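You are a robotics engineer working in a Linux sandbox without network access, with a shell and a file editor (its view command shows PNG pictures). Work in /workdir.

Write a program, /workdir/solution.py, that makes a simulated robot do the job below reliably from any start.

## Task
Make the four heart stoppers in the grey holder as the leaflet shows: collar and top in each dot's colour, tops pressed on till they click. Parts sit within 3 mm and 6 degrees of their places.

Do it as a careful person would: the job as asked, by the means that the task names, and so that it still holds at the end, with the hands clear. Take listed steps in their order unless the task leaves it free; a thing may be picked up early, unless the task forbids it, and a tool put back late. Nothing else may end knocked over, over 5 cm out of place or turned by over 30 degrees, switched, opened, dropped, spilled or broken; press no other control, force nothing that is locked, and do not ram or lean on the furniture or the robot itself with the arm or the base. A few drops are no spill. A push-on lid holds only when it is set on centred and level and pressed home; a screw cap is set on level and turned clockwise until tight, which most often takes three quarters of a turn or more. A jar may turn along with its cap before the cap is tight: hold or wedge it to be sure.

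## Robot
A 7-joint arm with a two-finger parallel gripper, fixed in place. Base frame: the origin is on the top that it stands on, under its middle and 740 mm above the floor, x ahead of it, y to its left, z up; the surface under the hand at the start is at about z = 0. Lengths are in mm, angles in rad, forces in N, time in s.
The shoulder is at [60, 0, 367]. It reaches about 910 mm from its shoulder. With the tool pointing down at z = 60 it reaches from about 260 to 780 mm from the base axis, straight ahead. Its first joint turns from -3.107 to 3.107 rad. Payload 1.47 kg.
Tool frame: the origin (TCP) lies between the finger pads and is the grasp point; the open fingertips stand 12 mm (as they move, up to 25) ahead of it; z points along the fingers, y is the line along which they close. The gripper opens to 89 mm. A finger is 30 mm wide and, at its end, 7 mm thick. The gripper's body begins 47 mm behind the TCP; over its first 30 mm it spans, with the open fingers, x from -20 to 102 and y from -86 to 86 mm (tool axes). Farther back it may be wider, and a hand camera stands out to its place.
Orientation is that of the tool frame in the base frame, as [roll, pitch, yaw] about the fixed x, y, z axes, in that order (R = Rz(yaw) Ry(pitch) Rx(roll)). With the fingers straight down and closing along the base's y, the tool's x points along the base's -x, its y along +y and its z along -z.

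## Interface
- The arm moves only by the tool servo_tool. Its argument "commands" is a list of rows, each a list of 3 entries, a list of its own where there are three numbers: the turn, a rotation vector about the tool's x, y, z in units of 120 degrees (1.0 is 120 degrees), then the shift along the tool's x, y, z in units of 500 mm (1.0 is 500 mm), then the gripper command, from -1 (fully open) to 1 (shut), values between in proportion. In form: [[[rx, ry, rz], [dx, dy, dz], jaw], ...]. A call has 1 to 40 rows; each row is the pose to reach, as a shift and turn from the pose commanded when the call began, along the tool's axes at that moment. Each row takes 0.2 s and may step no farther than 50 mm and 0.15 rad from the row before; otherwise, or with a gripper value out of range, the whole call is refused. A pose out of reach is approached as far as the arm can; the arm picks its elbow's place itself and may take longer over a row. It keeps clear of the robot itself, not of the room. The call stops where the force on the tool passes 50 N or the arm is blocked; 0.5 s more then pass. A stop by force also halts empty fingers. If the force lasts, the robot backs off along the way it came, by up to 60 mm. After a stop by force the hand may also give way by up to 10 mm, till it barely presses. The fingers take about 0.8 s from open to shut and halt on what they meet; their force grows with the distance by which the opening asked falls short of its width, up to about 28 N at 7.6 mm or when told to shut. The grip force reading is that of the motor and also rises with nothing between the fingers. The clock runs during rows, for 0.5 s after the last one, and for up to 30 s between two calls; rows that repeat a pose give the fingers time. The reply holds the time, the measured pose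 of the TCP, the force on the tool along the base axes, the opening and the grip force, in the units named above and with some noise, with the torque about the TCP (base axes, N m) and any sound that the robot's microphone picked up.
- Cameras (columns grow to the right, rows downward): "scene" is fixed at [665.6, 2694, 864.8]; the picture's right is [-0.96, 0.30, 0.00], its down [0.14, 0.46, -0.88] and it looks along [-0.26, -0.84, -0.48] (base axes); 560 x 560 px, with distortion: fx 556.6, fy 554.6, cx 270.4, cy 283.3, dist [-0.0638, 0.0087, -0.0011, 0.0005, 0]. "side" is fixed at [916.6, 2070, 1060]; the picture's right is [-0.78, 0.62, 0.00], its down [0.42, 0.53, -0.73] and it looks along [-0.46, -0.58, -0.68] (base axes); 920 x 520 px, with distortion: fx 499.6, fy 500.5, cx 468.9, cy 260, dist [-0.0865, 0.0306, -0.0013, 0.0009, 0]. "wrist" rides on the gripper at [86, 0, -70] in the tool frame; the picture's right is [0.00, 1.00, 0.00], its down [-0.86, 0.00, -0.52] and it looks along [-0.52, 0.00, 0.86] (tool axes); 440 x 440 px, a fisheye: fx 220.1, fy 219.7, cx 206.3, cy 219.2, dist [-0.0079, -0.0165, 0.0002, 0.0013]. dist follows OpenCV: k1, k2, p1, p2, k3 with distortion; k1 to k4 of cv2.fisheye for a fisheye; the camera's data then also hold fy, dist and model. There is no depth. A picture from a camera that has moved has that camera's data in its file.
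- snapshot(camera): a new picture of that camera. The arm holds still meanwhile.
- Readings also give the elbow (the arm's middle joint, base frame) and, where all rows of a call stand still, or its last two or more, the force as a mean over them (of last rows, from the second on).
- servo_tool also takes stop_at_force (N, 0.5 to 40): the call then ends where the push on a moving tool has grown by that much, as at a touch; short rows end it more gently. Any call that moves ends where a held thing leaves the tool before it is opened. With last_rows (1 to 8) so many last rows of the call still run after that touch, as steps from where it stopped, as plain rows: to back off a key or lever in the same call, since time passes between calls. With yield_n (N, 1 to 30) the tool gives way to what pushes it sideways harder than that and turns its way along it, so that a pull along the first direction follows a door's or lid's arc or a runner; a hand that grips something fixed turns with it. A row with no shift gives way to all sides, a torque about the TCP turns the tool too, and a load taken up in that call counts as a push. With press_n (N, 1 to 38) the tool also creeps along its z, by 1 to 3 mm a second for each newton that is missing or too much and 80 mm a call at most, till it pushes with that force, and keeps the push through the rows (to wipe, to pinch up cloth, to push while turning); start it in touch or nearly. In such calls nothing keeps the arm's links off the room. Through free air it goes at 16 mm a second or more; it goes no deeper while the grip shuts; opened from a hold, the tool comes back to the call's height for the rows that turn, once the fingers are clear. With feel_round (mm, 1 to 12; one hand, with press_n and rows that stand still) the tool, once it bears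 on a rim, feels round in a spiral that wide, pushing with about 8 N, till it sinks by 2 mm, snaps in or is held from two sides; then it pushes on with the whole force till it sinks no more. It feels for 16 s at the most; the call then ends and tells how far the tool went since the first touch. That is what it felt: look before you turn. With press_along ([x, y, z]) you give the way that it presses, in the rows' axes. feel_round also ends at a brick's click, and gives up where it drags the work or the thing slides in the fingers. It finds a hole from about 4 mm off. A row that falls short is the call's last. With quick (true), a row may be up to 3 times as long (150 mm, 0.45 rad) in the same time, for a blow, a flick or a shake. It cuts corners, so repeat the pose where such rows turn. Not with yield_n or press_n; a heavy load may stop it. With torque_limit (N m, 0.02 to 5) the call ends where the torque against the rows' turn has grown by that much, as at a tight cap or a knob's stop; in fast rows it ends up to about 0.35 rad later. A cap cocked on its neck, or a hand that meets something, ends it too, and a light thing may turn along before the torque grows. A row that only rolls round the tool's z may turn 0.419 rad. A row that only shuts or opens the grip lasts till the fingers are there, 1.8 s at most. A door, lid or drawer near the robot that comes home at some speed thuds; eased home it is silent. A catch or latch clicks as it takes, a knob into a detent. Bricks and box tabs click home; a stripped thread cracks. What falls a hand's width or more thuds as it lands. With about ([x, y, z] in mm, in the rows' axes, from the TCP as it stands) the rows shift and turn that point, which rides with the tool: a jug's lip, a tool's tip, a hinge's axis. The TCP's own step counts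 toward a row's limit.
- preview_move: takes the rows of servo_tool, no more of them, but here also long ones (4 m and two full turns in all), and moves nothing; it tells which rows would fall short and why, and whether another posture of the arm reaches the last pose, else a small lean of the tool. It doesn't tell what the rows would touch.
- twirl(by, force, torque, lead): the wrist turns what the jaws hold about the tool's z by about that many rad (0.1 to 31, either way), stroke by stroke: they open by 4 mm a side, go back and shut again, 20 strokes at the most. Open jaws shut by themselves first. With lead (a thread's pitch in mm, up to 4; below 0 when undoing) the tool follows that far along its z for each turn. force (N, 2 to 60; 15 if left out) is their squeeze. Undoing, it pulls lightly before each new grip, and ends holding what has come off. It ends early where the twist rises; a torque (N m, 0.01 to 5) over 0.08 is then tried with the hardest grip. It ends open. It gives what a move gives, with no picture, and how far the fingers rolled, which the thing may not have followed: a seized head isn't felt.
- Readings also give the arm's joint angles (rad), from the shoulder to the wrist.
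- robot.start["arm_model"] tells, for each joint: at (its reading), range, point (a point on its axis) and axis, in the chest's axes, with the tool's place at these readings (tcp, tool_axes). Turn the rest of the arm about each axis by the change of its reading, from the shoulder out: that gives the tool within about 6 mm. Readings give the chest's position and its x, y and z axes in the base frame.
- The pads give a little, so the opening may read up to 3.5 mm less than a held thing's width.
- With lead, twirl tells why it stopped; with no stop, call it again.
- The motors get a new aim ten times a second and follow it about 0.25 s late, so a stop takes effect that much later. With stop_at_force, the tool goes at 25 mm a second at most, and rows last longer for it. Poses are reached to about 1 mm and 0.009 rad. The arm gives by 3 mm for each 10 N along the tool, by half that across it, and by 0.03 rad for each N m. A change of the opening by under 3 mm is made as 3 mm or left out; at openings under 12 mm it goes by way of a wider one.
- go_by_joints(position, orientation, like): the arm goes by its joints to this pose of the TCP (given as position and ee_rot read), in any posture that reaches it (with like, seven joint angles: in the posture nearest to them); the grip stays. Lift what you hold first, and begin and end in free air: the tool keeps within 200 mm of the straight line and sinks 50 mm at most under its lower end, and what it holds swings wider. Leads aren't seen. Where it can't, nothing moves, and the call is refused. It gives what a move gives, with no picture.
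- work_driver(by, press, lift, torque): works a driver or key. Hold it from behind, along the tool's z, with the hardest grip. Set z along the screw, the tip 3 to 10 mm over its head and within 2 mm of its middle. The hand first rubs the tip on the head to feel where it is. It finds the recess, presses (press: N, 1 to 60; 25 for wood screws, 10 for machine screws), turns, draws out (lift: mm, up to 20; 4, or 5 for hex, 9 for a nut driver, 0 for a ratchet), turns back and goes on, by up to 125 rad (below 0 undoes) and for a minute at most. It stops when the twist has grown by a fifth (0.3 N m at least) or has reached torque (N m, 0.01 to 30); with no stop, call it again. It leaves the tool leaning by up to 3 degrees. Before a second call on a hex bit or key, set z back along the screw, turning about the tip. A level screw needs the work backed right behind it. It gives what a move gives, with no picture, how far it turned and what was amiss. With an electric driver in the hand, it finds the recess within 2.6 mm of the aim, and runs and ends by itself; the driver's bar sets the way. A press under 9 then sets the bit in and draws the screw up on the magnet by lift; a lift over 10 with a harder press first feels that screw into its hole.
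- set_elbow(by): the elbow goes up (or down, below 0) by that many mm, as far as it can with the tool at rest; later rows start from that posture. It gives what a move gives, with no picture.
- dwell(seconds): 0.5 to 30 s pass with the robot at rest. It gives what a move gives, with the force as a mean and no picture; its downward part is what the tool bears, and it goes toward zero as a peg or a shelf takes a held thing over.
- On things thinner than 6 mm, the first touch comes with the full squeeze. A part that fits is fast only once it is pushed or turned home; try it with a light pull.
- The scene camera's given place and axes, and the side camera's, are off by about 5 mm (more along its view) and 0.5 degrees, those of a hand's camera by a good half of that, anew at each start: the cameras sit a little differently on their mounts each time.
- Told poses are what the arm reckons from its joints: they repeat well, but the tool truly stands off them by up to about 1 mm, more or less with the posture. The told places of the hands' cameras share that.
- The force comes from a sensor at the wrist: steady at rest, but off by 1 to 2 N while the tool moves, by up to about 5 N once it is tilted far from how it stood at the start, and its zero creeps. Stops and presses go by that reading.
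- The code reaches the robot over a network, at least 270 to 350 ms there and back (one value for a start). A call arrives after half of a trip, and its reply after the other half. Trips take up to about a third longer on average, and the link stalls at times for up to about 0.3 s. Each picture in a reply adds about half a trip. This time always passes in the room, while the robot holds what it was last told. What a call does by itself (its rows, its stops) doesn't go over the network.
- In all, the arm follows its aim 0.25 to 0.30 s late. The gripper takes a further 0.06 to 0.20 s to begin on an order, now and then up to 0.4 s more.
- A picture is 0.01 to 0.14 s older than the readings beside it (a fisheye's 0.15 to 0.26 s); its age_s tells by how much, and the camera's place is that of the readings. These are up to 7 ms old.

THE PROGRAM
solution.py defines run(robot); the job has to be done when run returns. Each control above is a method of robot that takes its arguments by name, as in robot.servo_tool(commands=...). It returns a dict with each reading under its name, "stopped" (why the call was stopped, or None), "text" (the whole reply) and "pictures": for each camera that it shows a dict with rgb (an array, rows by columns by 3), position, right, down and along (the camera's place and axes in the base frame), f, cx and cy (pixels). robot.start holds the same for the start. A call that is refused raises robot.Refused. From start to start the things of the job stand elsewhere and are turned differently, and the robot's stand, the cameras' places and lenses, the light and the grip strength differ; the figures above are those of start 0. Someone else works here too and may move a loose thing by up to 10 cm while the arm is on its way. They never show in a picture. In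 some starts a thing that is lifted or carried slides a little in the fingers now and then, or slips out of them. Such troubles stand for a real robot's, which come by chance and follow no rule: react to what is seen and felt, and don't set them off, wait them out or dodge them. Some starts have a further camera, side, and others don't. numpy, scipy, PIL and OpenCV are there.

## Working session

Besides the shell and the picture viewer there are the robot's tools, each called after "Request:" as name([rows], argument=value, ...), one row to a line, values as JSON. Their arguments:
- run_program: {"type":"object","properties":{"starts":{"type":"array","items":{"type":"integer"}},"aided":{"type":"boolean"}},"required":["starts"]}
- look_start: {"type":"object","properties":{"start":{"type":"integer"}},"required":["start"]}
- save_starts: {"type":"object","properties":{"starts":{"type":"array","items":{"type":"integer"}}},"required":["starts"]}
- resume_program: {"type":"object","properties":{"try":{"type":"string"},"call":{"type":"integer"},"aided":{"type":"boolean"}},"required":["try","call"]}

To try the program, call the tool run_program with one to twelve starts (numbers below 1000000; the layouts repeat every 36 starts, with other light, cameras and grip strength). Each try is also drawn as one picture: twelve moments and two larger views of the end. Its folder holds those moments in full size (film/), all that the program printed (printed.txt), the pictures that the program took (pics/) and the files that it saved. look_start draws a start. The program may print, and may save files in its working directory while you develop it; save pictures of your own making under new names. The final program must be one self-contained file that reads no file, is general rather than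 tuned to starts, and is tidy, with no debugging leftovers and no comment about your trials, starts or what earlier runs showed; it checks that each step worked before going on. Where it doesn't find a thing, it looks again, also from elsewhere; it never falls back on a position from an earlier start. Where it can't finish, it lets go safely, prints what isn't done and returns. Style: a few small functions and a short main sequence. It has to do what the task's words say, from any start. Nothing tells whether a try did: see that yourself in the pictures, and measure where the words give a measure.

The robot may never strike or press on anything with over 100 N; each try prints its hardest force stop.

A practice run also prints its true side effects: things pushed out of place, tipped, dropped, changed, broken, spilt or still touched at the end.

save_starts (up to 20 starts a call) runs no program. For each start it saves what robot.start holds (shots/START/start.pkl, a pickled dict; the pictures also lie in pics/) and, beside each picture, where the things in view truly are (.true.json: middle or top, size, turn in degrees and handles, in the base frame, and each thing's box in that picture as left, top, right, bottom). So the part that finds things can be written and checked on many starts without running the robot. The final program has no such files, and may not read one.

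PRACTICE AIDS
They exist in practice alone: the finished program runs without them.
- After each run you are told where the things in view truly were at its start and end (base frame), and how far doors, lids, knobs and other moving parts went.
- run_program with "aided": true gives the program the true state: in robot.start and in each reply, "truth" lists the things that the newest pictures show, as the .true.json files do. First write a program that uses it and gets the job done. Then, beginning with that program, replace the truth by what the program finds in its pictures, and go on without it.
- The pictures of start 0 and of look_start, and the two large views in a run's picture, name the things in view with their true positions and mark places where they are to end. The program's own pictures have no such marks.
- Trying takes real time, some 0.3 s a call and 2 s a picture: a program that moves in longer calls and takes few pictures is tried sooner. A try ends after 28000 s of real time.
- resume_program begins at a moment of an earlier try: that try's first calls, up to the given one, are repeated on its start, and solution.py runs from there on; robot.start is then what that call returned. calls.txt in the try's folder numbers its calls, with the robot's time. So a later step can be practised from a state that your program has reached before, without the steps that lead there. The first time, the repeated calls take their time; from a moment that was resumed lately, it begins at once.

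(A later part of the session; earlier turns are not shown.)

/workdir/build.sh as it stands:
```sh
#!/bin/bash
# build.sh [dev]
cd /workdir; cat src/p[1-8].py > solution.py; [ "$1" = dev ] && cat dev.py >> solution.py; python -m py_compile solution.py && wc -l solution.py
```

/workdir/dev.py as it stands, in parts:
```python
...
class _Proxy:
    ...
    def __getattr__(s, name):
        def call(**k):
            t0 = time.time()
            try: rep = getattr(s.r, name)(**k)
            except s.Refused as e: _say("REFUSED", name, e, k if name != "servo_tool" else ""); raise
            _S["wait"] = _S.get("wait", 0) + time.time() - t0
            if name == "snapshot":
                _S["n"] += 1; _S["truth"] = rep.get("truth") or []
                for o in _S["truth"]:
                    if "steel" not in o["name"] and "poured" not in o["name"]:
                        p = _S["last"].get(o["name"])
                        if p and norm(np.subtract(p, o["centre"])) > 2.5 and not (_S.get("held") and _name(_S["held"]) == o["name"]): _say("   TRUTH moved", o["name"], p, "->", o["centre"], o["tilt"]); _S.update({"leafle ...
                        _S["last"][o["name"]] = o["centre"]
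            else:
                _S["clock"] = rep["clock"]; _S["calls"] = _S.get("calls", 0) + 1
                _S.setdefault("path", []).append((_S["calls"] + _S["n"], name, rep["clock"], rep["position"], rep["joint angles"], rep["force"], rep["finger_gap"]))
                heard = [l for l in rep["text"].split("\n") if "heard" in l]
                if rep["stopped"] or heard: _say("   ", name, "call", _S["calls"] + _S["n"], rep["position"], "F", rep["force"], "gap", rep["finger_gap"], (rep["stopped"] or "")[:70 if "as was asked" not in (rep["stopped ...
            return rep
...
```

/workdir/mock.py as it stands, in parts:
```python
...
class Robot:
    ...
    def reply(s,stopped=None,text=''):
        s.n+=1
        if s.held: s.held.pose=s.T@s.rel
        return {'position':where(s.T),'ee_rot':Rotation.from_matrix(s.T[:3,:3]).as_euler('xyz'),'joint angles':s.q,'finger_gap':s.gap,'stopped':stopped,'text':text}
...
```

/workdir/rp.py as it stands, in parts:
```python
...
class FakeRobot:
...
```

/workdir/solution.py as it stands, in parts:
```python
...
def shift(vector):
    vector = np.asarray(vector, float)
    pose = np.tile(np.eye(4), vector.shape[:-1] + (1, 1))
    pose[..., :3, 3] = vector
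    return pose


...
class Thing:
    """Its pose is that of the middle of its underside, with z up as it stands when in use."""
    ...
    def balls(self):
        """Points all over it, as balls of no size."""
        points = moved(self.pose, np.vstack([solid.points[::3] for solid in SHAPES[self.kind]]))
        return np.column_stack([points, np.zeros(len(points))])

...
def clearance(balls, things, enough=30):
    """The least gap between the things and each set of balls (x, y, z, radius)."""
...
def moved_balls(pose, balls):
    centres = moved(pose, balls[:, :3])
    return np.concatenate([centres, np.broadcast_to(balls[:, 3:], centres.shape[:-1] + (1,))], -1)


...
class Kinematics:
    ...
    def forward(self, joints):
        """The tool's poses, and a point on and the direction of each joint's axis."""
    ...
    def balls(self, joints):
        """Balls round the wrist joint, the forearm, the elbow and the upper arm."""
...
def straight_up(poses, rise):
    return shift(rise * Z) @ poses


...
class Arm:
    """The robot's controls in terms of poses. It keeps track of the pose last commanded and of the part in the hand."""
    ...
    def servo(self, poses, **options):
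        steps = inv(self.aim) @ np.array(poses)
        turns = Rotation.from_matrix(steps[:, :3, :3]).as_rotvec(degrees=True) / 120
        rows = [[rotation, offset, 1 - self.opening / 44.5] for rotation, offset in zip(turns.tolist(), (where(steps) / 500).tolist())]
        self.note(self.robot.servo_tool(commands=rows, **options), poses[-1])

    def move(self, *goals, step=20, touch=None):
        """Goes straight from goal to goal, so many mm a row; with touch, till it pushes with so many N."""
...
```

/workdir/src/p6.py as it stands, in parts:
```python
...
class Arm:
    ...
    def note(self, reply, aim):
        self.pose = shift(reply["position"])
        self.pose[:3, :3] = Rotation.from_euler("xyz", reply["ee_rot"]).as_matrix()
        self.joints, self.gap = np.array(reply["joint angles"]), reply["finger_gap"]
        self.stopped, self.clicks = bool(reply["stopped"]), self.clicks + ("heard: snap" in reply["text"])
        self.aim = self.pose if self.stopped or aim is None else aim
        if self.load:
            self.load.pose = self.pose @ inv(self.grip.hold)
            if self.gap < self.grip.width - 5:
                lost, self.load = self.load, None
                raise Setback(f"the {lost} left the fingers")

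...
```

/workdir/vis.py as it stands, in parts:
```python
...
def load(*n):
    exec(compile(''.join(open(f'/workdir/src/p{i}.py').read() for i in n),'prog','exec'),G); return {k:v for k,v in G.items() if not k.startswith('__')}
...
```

View /workdir/v/m.png

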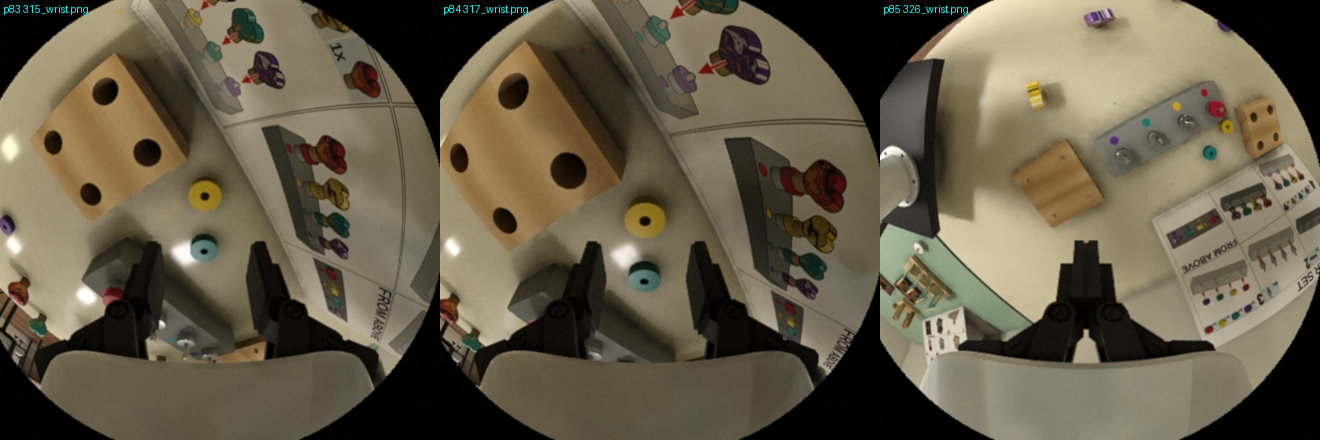

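```bash
cd /workdir && cp solution.py /tmp/keep.py && cat src/p[1-6].py > solution.py && cat >> solution.py <<'E'

def run(robot):
    print(robot.start["text"][:600])
    class P:
        start = dict(robot.start); Refused = robot.Refused
        def servo_tool(s, **k):
            if len(k["commands"]) > 5: print("PREVIEW", robot.preview_move(commands=k["commands"])["text"][:900])
            r = robot.servo_tool(**k); print({a: b for a, b in r.items() if a not in ("pictures", "truth", "text")}, r["text"][:500]); return r
    import pickle
    P.start.setdefault("arm_model", pickle.load(open("/workdir/shots/17/start.pkl", "rb"))["arm_model"])
    arm = Arm(P()); arm.opening = 66
    goal = shift([1.5, 21, -50]) @ arm.pose
    arm.move(straight_up(goal, 15), goal, step=3, touch=5)
    arm.servo([arm.aim] * 3)
E
grep -n "^15[3-8] " runs/026_start125/calls.txt
```

```text
153:153 376.8 s go_by_joints
154:154 377.2 s snapshot
155:155 381.1 s servo_tool
156:156 381.4 s snapshot
157:157 383.3 s servo_tool
158:158 386.6 s servo_tool
```

Request:
resume_program(try="026_start125", call=155, aided=true)

```text
start 125: the program ran to its end; ended at 385 s after 3 calls; force stops 0; side effects: none; picture: runs/027_start125/film.png
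truly, at the start (base frame, mm): stopper holder middle [403.0, 128.0, 20.0], turned -153.0 degrees; steel stopper middle [224.0, 290.0, 36.0], turned 97.0 degrees; red collar middle [340.0, 223.0, 6.0], turned -79.0 degrees; steel stopper middle [429.0, 346.0, 36.0], turned 64.0 degrees; yellow collar middle [713.0, 410.0, 6.0], turned -35.0 degrees; steel stopper middle [657.0, 320.0, 36.0], turned 78.0 degrees; teal collar middle [373.0, 489.0, 6.0], turned 130.0 degrees; steel stopper middle [500.0, 438.0, 36.0], turned -8.0 degrees; purple collar middle [349.0, 337.0, 6.0], turned -152.0 degrees; red heart top middle [331.0, 244.0, 18.0], turned -162.0 degrees; yellow heart top middle [172.0, -123.0, 10.0], turned -11.0 degrees; teal heart top middle [262.0, -162.0, 10.0], turned 179.0 degrees; purple heart top middle [321.0, -116.0, 10.0], turned -178.0 degrees; drilled block middle [607.0, 263.0, 19.0], turned -135.0 degrees; stopper leaflet middle [605.0, 10.0, 133.0], turned -138.0 degrees; peg board middle [235.0, -2.0, 14.0], turned -135.0 degrees
truly, at the end (base frame, mm): stopper holder middle [403.0, 128.0, 20.0], turned -153.0 degrees; steel stopper middle [378.0, 108.0, 42.0], turned 64.0 degrees; red collar middle [341.0, 223.0, 6.0], turned -80.0 degrees; steel stopper middle [489.0, 164.0, 42.0], turned 52.0 degrees; yellow collar middle [713.0, 410.0, 6.0], turned -35.0 degrees; steel stopper middle [324.0, 80.0, 42.0], turned 2.0 degrees; teal collar middle [373.0, 489.0, 6.0], turned 130.0 degrees; steel stopper middle [433.0, 136.0, 42.0], turned -41.0 degrees; purple collar middle [349.0, 337.0, 6.0], turned -152.0 degrees; red heart top middle [182.0, 418.0, 25.0], turned -90.0 degrees; yellow heart top middle [172.0, -123.0, 10.0],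 turned -11.0 degrees; teal heart top middle [262.0, -162.0, 10.0], turned 179.0 degrees; purple heart top middle [321.0, -116.0, 10.0], turned -178.0 degrees; peg board middle [235.0, -2.0, 14.0], turned -135.0 degrees; poured panel middle [-113.0, -467.0, 52.0], turned -135.0 degrees; poured panel middle [-145.0, -435.0, 52.0], turned -135.0 degrees
358, 0.827, 0.278]
elbow: [104.0, -105.0, 641.9]
joints allow a turn about the tool's z of: [0.0, -2.094]
chest position: [-0.1, 0.2, 366.8]
chest axes: [[1.0, 0.0, 0.0], [0.0, 1.0, 0.0], [0.0, 0.0, 1.0]]
PREVIEW would fall short: row 3, 4, 5, 6, 7, 8, 9, 10, 11, 12, 13, 14, 15, 16, 17, 18, 19, 20 (row 3: the arm would meet the robot's body; short by 5.0 mm and 0.0 rad; another posture of the arm reaches the last pose)
{'stopped': None, 'clock': 382.8, 'position': [168.8, -161.3, 76.3], 'ee_rot': [3.021, 0.614, -1.846], 'force': [-0.7, 0.2, 0.4], 'wrist_torque': [-0.07, -0.08, -0.06], 'finger_gap': 65.6, 'grasp_force': 0.0, 'joint angles': [-1.147, 0.227, -0.051, 2.714, 0.367, 0.813, 0.272], 'elbow': [106.2, -108.0, 640.9], 'out of reach, approached as far as the arm can': "row 3 (row 3: the arm would meet the robot's body; short by 5.0 mm and 0.0 rad)", "joints allow a turn about the tool's z of": [0.0, -2.094], 'chest position': [-0.1, 0.2, 366.8], 'chest axes': [[1.0, 0.0, 0.0], [0.0, 1.0, 0.0], [0.0, 0.0, 1.0]]} clock: 382.8
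position: [168.8, -161.3, 76.3]
ee_rot: [3.021, 0.614, -1.846]
force: [-0.7, 0.2, 0.4]
wrist_torque: [-0.07, -0.08, -0.06]
finger_gap: 65.6
grasp_force: 0.0
joint angles: [-1.147, 0.227, -0.051, 2.714, 0.367, 0.813, 0.272]
elbow: [106.2, -108.0, 640.9]
out of reach, approached as far as the arm can: row 3 (row 3: the arm would meet the robot's body; short by 5.0 mm and 0.0 rad)
joints allow a turn about the tool's z of: [0.0, -2.094]
chest position: [-0.1, 0.2, 366.8]
chest axes: [[
{'stopped': None, 'clock': 384.4, 'position': [168.8, -161.4, 76.4], 'ee_rot': [3.021, 0.614, -1.846], 'force': [-0.5, -0.1, 0.5], 'mean force': [-0.61, 0.13, 0.38], 'wrist_torque': [-0.04, -0.06, -0.04], 'finger_gap': 65.6, 'grasp_force': 0.0, 'joint angles': [-1.147, 0.227, -0.051, 2.714, 0.367, 0.815, 0.272], 'elbow': [106.2, -108.0, 640.9], "joints allow a turn about the tool's z of": [0.0, -2.094], 'chest position': [-0.1, 0.2, 366.8], 'chest axes': [[1.0, 0.0, 0.0], [0.0, 1.0, 0.0], [0.0, 0.0, 1.0]]} clock: 384.4
position: [168.8, -161.4, 76.4]
ee_rot: [3.021, 0.614, -1.846]
force: [-0.5, -0.1, 0.5]
mean force: [-0.61, 0.13, 0.38]
wrist_torque: [-0.04, -0.06, -0.04]
finger_gap: 65.6
grasp_force: 0.0
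joint angles: [-1.147, 0.227, -0.051, 2.714, 0.367, 0.815, 0.272]
elbow: [106.2, -108.0, 640.9]
joints allow a turn about the tool's z of: [0.0, -2.094]
chest position: [-0.1, 0.2, 366.8]
chest axes: [[1.0, 0.0, 0.0], [0.0, 1.0, 0.0], [0.0, 0.0, 1.0]]
```

```bash
cd /workdir && cp /tmp/keep.py solution.py && cat > t55.py <<'E'
from rp import *
import glob
rows=[]
for run in sorted(glob.glob('runs/02[3-6]_*')):
    s=int(run.split('start')[-1])%36
    a=Arm(FakeRobot(pickle.load(open(f'shots/{s}/start.pkl','rb')))); S=[Thing('stand',None,np.eye(4))]
    for p in pickle.load(open(run+'/path.pkl','rb')):
        q=np.array(p[4])[None]; a.gap=p[6]; T=a.model.forward(q)[0]
        hb=moved_balls(T,a.balls()); ab=a.model.balls(q)[:,:5]
        gh=clearance(hb.reshape(-1,1,4),S,99); ga=clearance(ab.reshape(-1,1,4),S,99)
        rows.append((min(gh.min(),ga.min()),run,p[0],p[3],gh.min(),gh.argmin(),ga.min(),ga.argmin(),q[0,3],hb[0,gh.argmin(),:3]))
rows.sort(key=lambda r:r[0]); seen=set()
for r in rows[:400]:
    k=(r[1],r[2]//12)
    if k not in seen and len(seen)<22 or r[1][-3:]=='125' and r[2]==157: print(r[1][5:],r[2],r[3],'hand %.0f (%d) arm %.0f (%d) J4 %.2f'%r[4:9],r[9])
    seen.add(k)
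print([r for r in rows if r[1][-3:]=='125' and r[2]==157])
E
python t55.py
```

```text
025_start112 122 [49.3, 348.9, 127.1] hand 50 (7) arm -18 (4) J4 2.53 [-101.68  344.26  356.66]
026_start118 197 [397.3, -58.2, 122.9] hand 36 (7) arm -11 (0) J4 3.05 [215.87  -4.1  322.3 ]
026_start118 191 [397.3, -58.8, 123.0] hand 36 (7) arm -9 (0) J4 3.05 [216.39  -5.13 322.49]
024_start21 350 [-42.8, 384.2, 141.1] hand 88 (0) arm -7 (4) J4 2.51 [-61.46 372.3  242.94]
023_start13 381 [-42.4, 383.5, 140.8] hand 88 (0) arm -7 (4) J4 2.51 [-61.33 371.69 242.56]
023_start13 387 [-42.0, 381.7, 140.6] hand 87 (0) arm -6 (4) J4 2.52 [-60.78 370.53 242.65]
023_start31 346 [40.8, 300.9, 101.2] hand -4 (9) arm 13 (0) J4 2.86 [118.68 224.76 117.49]
023_start31 920 [-3.9, 354.9, 330.5] hand 73 (9) arm -1 (3) J4 2.40 [-86.37 339.78 402.81]
023_start31 1314 [-1.4, 355.0, 330.0] hand 74 (9) arm -0 (3) J4 2.40 [-84.31 341.37 402.1 ]
023_start31 817 [-2.3, 354.7, 330.4] hand 73 (9) arm -0 (3) J4 2.40 [-85.16 339.73 402.32]
023_start31 1156 [1.3, 355.4, 330.2] hand 75 (9) arm 1 (3) J4 2.40 [-81.59 341.88 402.03]
023_start16 204 [58.6, 339.5, 122.8] hand 27 (7) arm 1 (1) J4 2.69 [-47.02 311.24 374.68]
025_start112 292 [25.2, 313.4, 123.5] hand 58 (88) arm 3 (4) J4 2.67 [-34.77 298.78 163.99]
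026_start125 157 [169.0, -161.9, 76.0] hand 4 (12) arm 99 (0) J4 2.71 [ 134.67 -130.75   73.14]
023_start6 425 [174.6, -73.7, 71.6] hand 4 (53) arm 84 (1) J4 2.76 [141.06 -84.86  72.23]
026_start125 155 [168.4, -163.6, 79.7] hand 5 (12) arm 99 (0) J4 2.71 [ 134.28 -132.31   76.31]
024_start1 527 [-54.6, 288.7, 164.4] hand 6 (50) arm 28 (4) J4 2.79 [-64.32 254.69 228.03]
024_start29 308 [152.4, 207.1, 48.4] hand 6 (87) arm 91 (0) J4 2.80 [142.87 232.21  74.27]
023_start31 635 [13.4, 357.3, 330.5] hand 79 (9) arm 7 (3) J4 2.40 [-70.19 346.02 402.71]
023_start31 755 [-43.9, 392.5, 127.0] hand 8 (7) arm 12 (4) J4 2.58 [-46.16 289.41 381.6 ]
026_start122 401 [-44.5, 416.7, 140.5] hand 99 (0) arm 8 (4) J4 2.40 [-56.51 398.08 242.8 ]
023_start1 434 [24.2, 358.2, 329.9] hand 83 (9) arm 11 (3) J4 2.40 [-59.72 350.36 401.54]
[(np.float64(3.749437987765532), 'runs/026_start125', 157, [169.0, -161.9, 76.0], np.float64(3.749437987765532), np.int64(12), np.float64(99.0), np.int64(0), np.float64(2.712), array([ 134.67, -130.75,   73.14]))]
```

```bash
cd /workdir && python - <<'E'
def sub(f, a, b):
    s = open(f).read(); assert s.count(a) == 1, (f, a, s.count(a)); open(f, "w").write(s.replace(a, b))
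sub("src/p6.py", '''        self.stopped, self.clicks = bool(reply["stopped"]), self.clicks + ("heard: snap" in reply["text"])
''', '''        self.stopped = bool(reply["stopped"]) or "out of reach" in reply["text"]
        self.clicks += "heard: snap" in reply["text"]
''')
sub("dev.py", '''if "heard" in l]''', '''if "heard" in l or "out of reach" in l]''')
E
./build.sh dev; export OMP_NUM_THREADS=1 OPENBLAS_NUM_THREADS=1; python mock.py 19
```

```text
1472 solution.py
layout 19
All four heart stoppers are made.
   picks 16 calls 277 t 39
```

Request:
run_program(starts=[127,128,130,131,132,133], aided=true)

```text
start 127: the program ran to its end; ended at 1116 s after 476 calls; force stops 0; side effects: none; picture: runs/028_start127/film.png
truly, at the start (base frame, mm): stopper holder middle [552.0, 167.0, 20.0], turned -131.0 degrees; steel stopper middle [494.0, 240.0, 36.0], turned -82.0 degrees; red collar middle [647.0, 343.0, 6.0], turned -24.0 degrees; steel stopper middle [541.0, 428.0, 36.0], turned 118.0 degrees; yellow collar middle [703.0, 191.0, 6.0], turned 130.0 degrees; steel stopper middle [622.0, 450.0, 36.0], turned -100.0 degrees; teal collar middle [415.0, 370.0, 6.0], turned 128.0 degrees; steel stopper middle [586.0, 396.0, 36.0], turned -87.0 degrees; purple collar middle [772.0, 368.0, 6.0], turned 20.0 degrees; red heart top middle [271.0, -40.0, 15.0], turned -150.0 degrees; yellow heart top middle [466.0, 299.0, 10.0], turned -72.0 degrees; teal heart top middle [355.0, 49.0, 21.0], turned 15.0 degrees; purple heart top middle [364.0, -39.0, 10.0], turned 10.0 degrees; peg board middle [269.0, 69.0, 14.0], turned -124.0 degrees
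truly, at the end (base frame, mm): stopper holder middle [552.0, 167.0, 20.0], turned -131.0 degrees; steel stopper middle [617.0, 233.0, 42.0], turned -93.0 degrees; red collar middle [617.0, 233.0, 60.0], turned -20.0 degrees; steel stopper middle [536.0, 139.0, 42.0], turned 83.0 degrees; yellow collar middle [576.0, 187.0, 60.0], turned 89.0 degrees; steel stopper middle [495.0, 92.0, 42.0], turned -21.0 degrees; teal collar middle [536.0, 139.0, 60.0], turned 87.0 degrees; steel stopper middle [576.0, 187.0, 42.0], turned -65.0 degrees; purple collar middle [494.0, 92.0, 60.0], turned 93.0 degrees; red heart top middle [617.0, 233.0, 91.0], turned -131.0 degrees; yellow heart top middle [576.0, 187.0, 91.0], turned -131.0 degrees; teal heart top middle [536.0, 139.0, 91.0], turned -131.0 degrees; purple heart top middle [495.0, 92.0, 91.0], turned 49.0 degrees; peg board middle [269.0, 69.0, 14.0], turned -124.0 degrees; stopper leaflet middle [725.0, -22.0, 133.0], turned -134.0 degrees
Setback: the purple top left the fingers
All four heart stoppers are made.
real 855 wait 451 cpu 190 pics 148 clock 1115.9 MB 395 leaflet still

start 128: the program ran to its end; ended at 3189 s after 1370 calls; force stops 0; side effects: stopper top teal on the floor; picture: runs/028_start128/film.png
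truly, at the start (base frame, mm): stopper holder middle [481.0, 247.0, 20.0], turned -133.0 degrees; steel stopper middle [485.0, 465.0, 36.0], turned 172.0 degrees; red collar middle [305.0, 294.0, 6.0], turned -130.0 degrees; steel stopper middle [427.0, 341.0, 36.0], turned -109.0 degrees; yellow collar middle [572.0, 215.0, 6.0], turned 164.0 degrees; steel stopper middle [801.0, 334.0, 36.0], turned -9.0 degrees; teal collar middle [590.0, 432.0, 6.0], turned -172.0 degrees; steel stopper middle [496.0, 585.0, 36.0], turned -102.0 degrees; purple collar middle [656.0, 496.0, 6.0], turned 13.0 degrees; red heart top middle [510.0, 130.0, 10.0], turned 53.0 degrees; yellow heart top middle [362.0, -56.0, 10.0], turned 167.0 degrees; teal heart top middle [294.0, 273.0, 18.0], turned -18.0 degrees; purple heart top middle [326.0, 121.0, 20.0], turned 30.0 degrees; stopper leaflet middle [659.0, 48.0, 133.0], turned -135.0 degrees; peg board middle [253.0, 165.0, 14.0], turned -133.0 degrees; drilled block middle [677.0, 334.0, 19.0], turned -135.0 degrees
truly, at the end (base frame, mm): stopper holder middle [481.0, 247.0, 20.0], turned -133.0 degrees; steel stopper middle [506.0, 265.0, 42.0], turned 158.0 degrees; red collar middle [550.0, 310.0, 60.0], turned -143.0 degrees; steel stopper middle [550.0, 311.0, 42.0], turned -107.0 degrees; yellow collar middle [507.0, 265.0, 60.0], turned -180.0 degrees; steel stopper middle [421.0, 175.0, 42.0], turned -158.0 degrees; teal collar middle [464.0, 220.0, 60.0], turned 174.0 degrees; steel stopper middle [464.0, 220.0, 42.0], turned -26.0 degrees; purple collar middle [421.0, 175.0, 60.0], turned 136.0 degrees; red heart top middle [550.0, 311.0, 91.0], turned 47.0 degrees; yellow heart top middle [506.0, 265.0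, 91.0], turned 46.0 degrees; teal heart top middle [335.0, 967.0, -730.0], turned -69.0 degrees; purple heart top middle [421.0, 175.0, 91.0], turned 46.0 degrees; peg board middle [253.0, 165.0, 14.0], turned -133.0 degrees
Setback: the teal top left the fingers
Setback: the teal top left the fingers
Setback: the yellow top left the fingers
Setback: none of the parts needed next can be found and gripped
Setback: none of the parts needed next can be found and gripped
Setback: none of the parts needed next can be found and gripped
Setback: none of the parts needed next can be found and gripped
Setback: none of the parts needed next can be found and gripped
Setback: none of the parts needed next can be found and gripped
Setback: none of the parts needed next can be found and gripped
Setback: none of the parts needed next can be found and gripped
Setback: none of the parts needed next can be found and gripped
Setback: none of the parts needed next can be found and gripped
Setback: none of the parts needed next can be found and gripped
Setback: none of the parts needed next can be found and gripped
Setback: none of the parts needed next can be found and gripped
Setback: none of the parts needed next can be found and gripped
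Setback: none of the parts needed next can be found and gripped
Setback: none of the parts needed next can be found and gripped
Setback: none of the parts needed next can be found and gripped
Setback: none of the parts needed next can be found and gripped
Not done: top at hole 3
real 2134 wait 1042 cpu 823 pics 523 clock 3188.9 MB 444 leaflet still

start 130: the program ran to its end; ended at 1637 s after 640 calls; force stops 0; side effects: none; picture: runs/028_start130/film.png
truly, at the start (base frame, mm): stopper holder middle [344.0, 368.0, 20.0], turned -93.0 degrees; steel stopper middle [158.0, 419.0, 36.0], turned -165.0 degrees; red collar middle [295.0, 564.0, 6.0], turned -61.0 degrees; steel stopper middle [434.0, 468.0, 36.0], turned -33.0 degrees; yellow collar middle [142.0, 577.0, 6.0], turned 24.0 degrees; steel stopper middle [435.0, 677.0, 36.0], turned 46.0 degrees; teal collar middle [293.0, 663.0, 6.0], turned -12.0 degrees; steel stopper middle [367.0, 664.0, 36.0], turned 150.0 degrees; purple collar middle [245.0, 498.0, 6.0], turned -1.0 degrees; red heart top middle [429.0, 70.0, 10.0], turned 33.0 degrees; yellow heart top middle [252.0, 375.0, 10.0], turned 145.0 degrees; teal heart top middle [326.0, 29.0, 10.0], turned 72.0 degrees; purple heart top middle [301.0, 117.0, 26.0], turned 130.0 degrees; peg board middle [289.0, 132.0, 14.0], turned -96.0 degrees; stopper leaflet middle [582.0, 350.0, 133.0], turned -90.0 degrees
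truly, at the end (base frame, mm): stopper holder middle [344.0, 368.0, 20.0], turned -93.0 degrees; steel stopper middle [357.0, 460.0, 42.0], turned 141.0 degrees; red collar middle [357.0, 460.0, 60.0], turned -64.0 degrees; steel stopper middle [345.0, 274.0, 42.0], turned -77.0 degrees; yellow collar middle [353.0, 398.0, 60.0], turned 21.0 degrees; steel stopper middle [349.0, 336.0, 42.0], turned -97.0 degrees; teal collar middle [349.0, 336.0, 60.0], turned -61.0 degrees; steel stopper middle [353.0, 398.0, 42.0], turned -153.0 degrees; purple collar middle [346.0, 275.0, 60.0], turned -20.0 degrees; red heart top middle [357.0, 460.0, 91.0], turned -93.0 degrees; yellow heart top middle [353.0, 398.0, 91.0], turned 86.0 degrees; teal heart top middle [349.0, 336.0, 91.0], turned 86.0 degrees; purple heart top middle [345.0, 274.0, 91.0], turned -94.0 degrees; peg board middle [289.0, 132.0, 14.0], turned -96.0 degrees; stopper leaflet middle [582.0, 350.0, 133.0], turned -90.0 degrees
Setback: the stopper left the fingers
Setback: the stopper left the fingers
Setback: the stopper left the fingers
Setback: the stopper left the fingers
Setback: the teal top is no longer where it was
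All four heart stoppers are made.
real 1264 wait 555 cpu 431 pics 214 clock 1636.9 MB 424 leaflet still

start 131: the program ran to its end; ended at 1246 s after 492 calls; force stops 0; side effects: none; picture: runs/028_start131/film.png
truly, at the start (base frame, mm): stopper holder middle [445.0, 284.0, 20.0], turned 0.0 degrees; steel stopper middle [358.0, 86.0, 36.0], turned 100.0 degrees; red collar middle [145.0, 343.0, 6.0], turned -30.0 degrees; steel stopper middle [416.0, 418.0, 36.0], turned 8.0 degrees; yellow collar middle [147.0, 103.0, 6.0], turned 104.0 degrees; steel stopper middle [244.0, 166.0, 36.0], turned -74.0 degrees; teal collar middle [344.0, 183.0, 6.0], turned 87.0 degrees; steel stopper middle [129.0, 440.0, 36.0], turned 81.0 degrees; purple collar middle [257.0, 220.0, 6.0], turned 91.0 degrees; red heart top middle [543.0, 407.0, 10.0], turned 55.0 degrees; yellow heart top middle [685.0, 422.0, 10.0], turned 67.0 degrees; teal heart top middle [763.0, 269.0, 26.0], turned -6.0 degrees; purple heart top middle [672.0, 333.0, 26.0], turned -139.0 degrees; drilled block middle [235.0, 393.0, 19.0], turned 0.0 degrees; stopper leaflet middle [450.0, 582.0, 133.0], turned 0.0 degrees
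truly, at the end (base frame, mm): stopper holder middle [445.0, 284.0, 20.0], turned 0.0 degrees; steel stopper middle [475.0, 290.0, 42.0], turned 112.0 degrees; red collar middle [351.0, 290.0, 60.0], turned -15.0 degrees; steel stopper middle [537.0, 290.0, 42.0], turned -8.0 degrees; yellow collar middle [413.0, 290.0, 60.0], turned 149.0 degrees; steel stopper middle [351.0, 290.0, 42.0], turned -72.0 degrees; teal collar middle [475.0, 290.0, 60.0], turned 102.0 degrees; steel stopper middle [413.0, 290.0, 42.0], turned 19.0 degrees; purple collar middle [537.0, 290.0, 60.0], turned 44.0 degrees; red heart top middle [351.0, 290.0, 91.0], turned 0.0 degrees; yellow heart top middle [413.0, 290.0, 91.0], turned 180.0 degrees; teal heart top middle [475.0, 290.0, 91.0], turned 0.0 degrees; purple heart top middle [537.0, 290.0, 91.0], turned 179.0 degrees; drilled block middle [235.0, 393.0, 19.0], turned 0.0 degrees
Setback: the yellow top is no longer where it was
All four heart stoppers are made.
real 981 wait 477 cpu 265 pics 154 clock 1245.7 MB 419 leaflet still

start 132: the program ran to its end; ended at 1006 s after 414 calls; force stops 0; side effects: none; picture: runs/028_start132/film.png
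truly, at the start (base frame, mm): stopper holder middle [290.0, 231.0, 20.0], turned -86.0 degrees; steel stopper middle [181.0, 580.0, 36.0], turned 51.0 degrees; red collar middle [354.0, 572.0, 6.0], turned 85.0 degrees; steel stopper middle [391.0, 184.0, 36.0], turned -165.0 degrees; yellow collar middle [405.0, 318.0, 6.0], turned -23.0 degrees; steel stopper middle [205.0, 361.0, 36.0], turned 173.0 degrees; teal collar middle [459.0, 597.0, 6.0], turned 173.0 degrees; steel stopper middle [106.0, 444.0, 36.0], turned 4.0 degrees; purple collar middle [226.0, 417.0, 6.0], turned 52.0 degrees; red heart top middle [253.0, -36.0, 26.0], turned 39.0 degrees; yellow heart top middle [435.0, 217.0, 10.0], turned 179.0 degrees; teal heart top middle [363.0, -78.0, 10.0], turned -145.0 degrees; purple heart top middle [411.0, 296.0, 18.0], turned 19.0 degrees; drilled block middle [393.0, 465.0, 19.0], turned -90.0 degrees
truly, at the end (base frame, mm): stopper holder middle [290.0, 231.0, 20.0], turned -86.0 degrees; steel stopper middle [298.0, 200.0, 42.0], turned 9.0 degrees; red collar middle [289.0, 324.0, 60.0], turned 134.0 degrees; steel stopper middle [290.0, 324.0, 42.0], turned -146.0 degrees; yellow collar middle [293.0, 264.0, 60.0], turned -52.0 degrees; steel stopper middle [302.0, 139.0, 42.0], turned 176.0 degrees; teal collar middle [297.0, 200.0, 60.0], turned 42.0 degrees; steel stopper middle [294.0, 263.0, 42.0], turned -35.0 degrees; purple collar middle [302.0, 138.0, 60.0], turned -3.0 degrees; red heart top middle [290.0, 324.0, 91.0], turned -86.0 degrees; yellow heart top middle [294.0, 263.0, 91.0], turned -86.0 degrees; teal heart top middle [298.0, 200.0, 91.0], turned -86.0 degrees; purple heart top middle [302.0, 139.0, 91.0], turned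 -86.0 degrees; stopper leaflet middle [583.0, 280.0, 133.0], turned -90.0 degrees; drilled block middle [393.0, 465.0, 19.0], turned -90.0 degrees; peg board middle [259.0, -8.0, 14.0], turned -96.0 degrees
All four heart stoppers are made.
real 806 wait 397 cpu 183 pics 119 clock 1005.6 MB 427 leaflet still

start 133: the program ran to its end; ended at 1682 s after 673 calls; force stops 0; side effects: none; picture: runs/028_start133/film.png
truly, at the start (base frame, mm): stopper holder middle [427.0, 87.0, 20.0], turned -131.0 degrees; steel stopper middle [499.0, 33.0, 36.0], turned 122.0 degrees; red collar middle [298.0, 114.0, 6.0], turned -165.0 degrees; steel stopper middle [744.0, 204.0, 36.0], turned 96.0 degrees; yellow collar middle [546.0, 220.0, 6.0], turned -105.0 degrees; steel stopper middle [609.0, 315.0, 36.0], turned 74.0 degrees; teal collar middle [590.0, 90.0, 6.0], turned -124.0 degrees; steel stopper middle [748.0, 124.0, 36.0], turned -48.0 degrees; purple collar middle [401.0, 181.0, 6.0], turned 85.0 degrees; red heart top middle [165.0, -190.0, 10.0], turned -143.0 degrees; yellow heart top middle [523.0, -34.0, 10.0], turned 144.0 degrees; teal heart top middle [334.0, -202.0, 10.0], turned 103.0 degrees; purple heart top middle [475.0, -84.0, 10.0], turned 159.0 degrees; peg board middle [246.0, -135.0, 14.0], turned -167.0 degrees; stopper leaflet middle [614.0, -141.0, 133.0], turned -135.0 degrees
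truly, at the end (base frame, mm): stopper holder middle [427.0, 87.0, 20.0], turned -131.0 degrees; steel stopper middle [369.0, 14.0, 42.0], turned 48.0 degrees; red collar middle [492.0, 154.0, 60.0], turned 169.0 degrees; steel stopper middle [410.0, 60.0, 42.0], turned -147.0 degrees; yellow collar middle [451.0, 107.0, 60.0], turned -117.0 degrees; steel stopper middle [492.0, 153.0, 42.0], turned 109.0 degrees; teal collar middle [410.0, 59.0, 60.0], turned -163.0 degrees; steel stopper middle [451.0, 107.0, 42.0], turned 14.0 degrees; purple collar middle [370.0, 14.0, 60.0], turned -25.0 degrees; red heart top middle [492.0, 153.0, 91.0], turned -131.0 degrees; yellow heart top middle [451.0, 107.0, 91.0], turned 48.0 degrees; teal heart top middle [410.0, 60.0, 91.0], turned 48.0 degrees; purple heart top middle [369.0, 14.0, 91.0], turned -131.0 degrees; stopper leaflet middle [614.0, -141.0, 133.0], turned -135.0 degrees; peg board middle [246.0, -139.0, 14.0], turned -169.0 degrees; drilled block middle [642.0, 157.0, 19.0], turned -135.0 degrees
Setback: the stopper left the fingers
Setback: the stopper left the fingers
Setback: the teal top left the fingers
All four heart stoppers are made.
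real 1396 wait 588 cpu 513 pics 212 clock 1681.5 MB 491 leaflet still
```

```bash
cd /workdir; grep -v "sits\|find \|survey done\|refit\|load " runs/028_start128/log.txt | cut -c1-230 | grep -B4 -A1 "SETBACK the" | head -60; echo; grep -h "held thing left\|left the fingers" runs/02[3-8]*/log.txt | cut -c1-150 | grep -v SETBACK | wc -l
```

```text
[452s p57] PICK teal top [294.2 272.   17.7] cost 7.1 width 48/66 tilt 31 [ 0.8 -0.1  0.   2.9  2.1  0.3  0.7]
[483s p59]   gap 47.6
[490s p59]     go_by_joints call 185 [166.9, 427.7, 142.0] F [0.7, 0.2, -0.6] gap 46.4  ['heard: thud']
[490s p59]     go_by_joints call 186 [166.8, 427.7, 141.9] F [0.7, 0.1, -0.7] gap 0.0 the held thing left the tool; the commanded pose is now the measured o []
[490s p59] SETBACK the teal top left the fingers
[493s p59] SURVEY collar
[599s p79]   study teal top [165.2 377.5  17.8] lean 69 sure 0.76/552 ERR [ 0.2 -0.5 -1.2] tilt 69 dyaw 4
[599s p79] PICK teal top [165.2 377.5  17.8] cost 3.7 width 18/36 tilt 29 [ 1.1  0.1 -0.   2.7  1.2  0.5  0.8]
[626s p81]   gap 17.9
[632s p81]     go_by_joints call 243 [301.7, 536.4, 146.5] F [0.6, 0.5, -0.7] gap 0.0 the held thing left the tool; the commanded pose is now the measured o ['heard: thud']
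[632s p81] SETBACK the teal top left the fingers
[633s p81]     servo_tool call 244 [302.1, 536.2, 146.8] F [0.8, -0.2, -0.9] gap 0.0  ['heard: thud, thud']
--
[792s p105]   study yellow top [361.9 -55.5  10.5] lean 92 sure 0.88/581 ERR [-0.1  0.5  0.5] tilt 93 dyaw -0
[792s p105] PICK yellow top [361.9 -55.5  10.5] cost 4.0 width 48/66 tilt 42 [ 0.3  0.3  0.1  2.5 -0.7  1.  -0.4]
[825s p107]   gap 48.0
[827s p107]     go_by_joints call 312 [391.5, 92.2, 127.0] F [0.0, 3.5, 0.6] gap 16.0 the held thing left the tool; the commanded pose is now the measured o ['heard: thud']
[827s p107] SETBACK the yellow top left the fingers
[830s p107] SURVEY collar

24
```

```bash
cd /workdir && cat > t56.py <<'E'
import glob,re,pickle,numpy as np
for run in sorted(glob.glob('runs/02[0-9]_*')):
    try: L=open(run+'/log.txt').read().split('\n'); P=pickle.load(open(run+'/path.pkl','rb'))
    except Exception: continue
    for i,l in enumerate(L):
        if 'left the fingers' in l:
            t=float(re.match(r'\[(\d+)s',l).group(1)); k=min(range(len(P)),key=lambda k:abs(P[k][2]-t))
            g=k-1
            while g>0 and not(P[g][6]<P[g-1][6]-4): g-=1
            print(run[5:],l.split('SETBACK the ')[1][:-17].ljust(14),P[k][1][:5],'since grip %.1f s'%(P[k][2]-P[g][2]),'calls',k-g,'from',P[g][3],'at',P[k][3],'gap',P[k][6])
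E
python t56.py
```

```text
020_start14 red top        go_by since grip 2.1 s calls 1 from [58.2, 516.1, 75.1] at [2.8, 575.9, 124.5] gap 0.0
020_start14 yellow top     go_by since grip 31.3 s calls 11 from [371.3, 274.7, 28.8] at [213.3, 363.2, 127.0] gap 5.2
020_start15 stopper        servo since grip 2.2 s calls 1 from [151.8, 527.7, 60.3] at [152.3, 527.1, 127.7] gap 0.0
020_start15 stopper        servo since grip 2.1 s calls 1 from [87.2, 608.2, 29.2] at [88.9, 607.6, 83.0] gap 0.0
023_start1 purple top     servo since grip 2.0 s calls 1 from [271.4, 242.3, 38.3] at [290.4, 241.9, 92.6] gap 27.5
023_start13 yellow collar  servo since grip 3.0 s calls 1 from [80.0, 483.5, 25.8] at [79.9, 483.8, 121.5] gap 0.0
023_start15 red top        servo since grip 2.6 s calls 1 from [404.3, 247.6, 32.7] at [392.5, 267.7, 108.6] gap 16.5
024_start1 stopper        servo since grip 1.7 s calls 1 from [258.5, 499.6, 60.1] at [258.4, 498.9, 95.8] gap 8.0
024_start1 stopper        servo since grip 3.3 s calls 1 from [257.5, 497.0, 63.2] at [257.0, 496.9, 158.6] gap 0.0
024_start7 yellow top     servo since grip 1.7 s calls 1 from [537.8, -152.4, 29.9] at [535.7, -142.9, 61.4] gap 16.5
024_start7 red top        servo since grip 2.7 s calls 1 from [93.0, -355.8, 28.6] at [94.5, -329.3, 110.9] gap 22.5
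024_start7 purple top     servo since grip 2.2 s calls 1 from [132.5, -438.9, 27.4] at [142.7, -441.8, 90.3] gap 22.8
024_start7 red top        servo since grip 3.3 s calls 1 from [531.7, -32.6, 45.4] at [531.6, -33.0, 140.3] gap 0.0
025_start111 red collar     servo since grip 2.9 s calls 1 from [123.2, 513.8, 28.3] at [123.1, 527.8, 123.1] gap 0.0
025_start111 teal collar    servo since grip 2.0 s calls 1 from [230.9, 477.2, 25.7] at [231.2, 477.2, 80.0] gap 0.0
025_start117 stopper        servo since grip 2.1 s calls 1 from [644.8, -200.5, 62.0] at [645.2, -207.4, 118.3] gap 0.0
028_start127 purple top     go_by since grip 5.1 s calls 2 from [276.0, 353.0, 46.5] at [461.1, 187.6, 188.2] gap 0.0
028_start128 teal top       go_by since grip 10.6 s calls 5 from [291.2, 260.9, 31.7] at [166.8, 427.7, 141.9] gap 0.0
028_start128 teal top       go_by since grip 9.6 s calls 4 from [178.5, 360.7, 32.2] at [301.7, 536.4, 146.5] gap 0.0
028_start128 yellow top     go_by since grip 5.7 s calls 2 from [363.6, -39.9, 29.3] at [391.5, 92.2, 127.0] gap 16.0
028_start130 stopper        servo since grip 1.6 s calls 1 from [158.5, 419.0, 59.7] at [158.8, 418.2, 96.1] gap 8.0
028_start130 stopper        servo since grip 1.7 s calls 1 from [159.0, 415.5, 59.9] at [158.5, 414.8, 100.1] gap 8.0
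028_start130 stopper        servo since grip 3.3 s calls 1 from [158.5, 413.4, 60.1] at [158.9, 413.0, 154.9] gap 0.0
028_start130 stopper        servo since grip 15.5 s calls 5 from [434.7, 467.9, 62.9] at [345.1, 275.2, 92.1] gap 8.0
028_start133 stopper        servo since grip 1.9 s calls 1 from [499.8, 33.0, 62.0] at [504.7, 31.4, 109.4] gap 0.0
028_start133 stopper        servo since grip 2.3 s calls 1 from [498.4, 33.7, 62.3] at [508.1, 30.6, 134.1] gap 0.0
028_start133 teal top       servo since grip 2.5 s calls 1 from [304.7, 413.9, 45.7] at [304.8, 413.5, 122.3] gap 0.0
```

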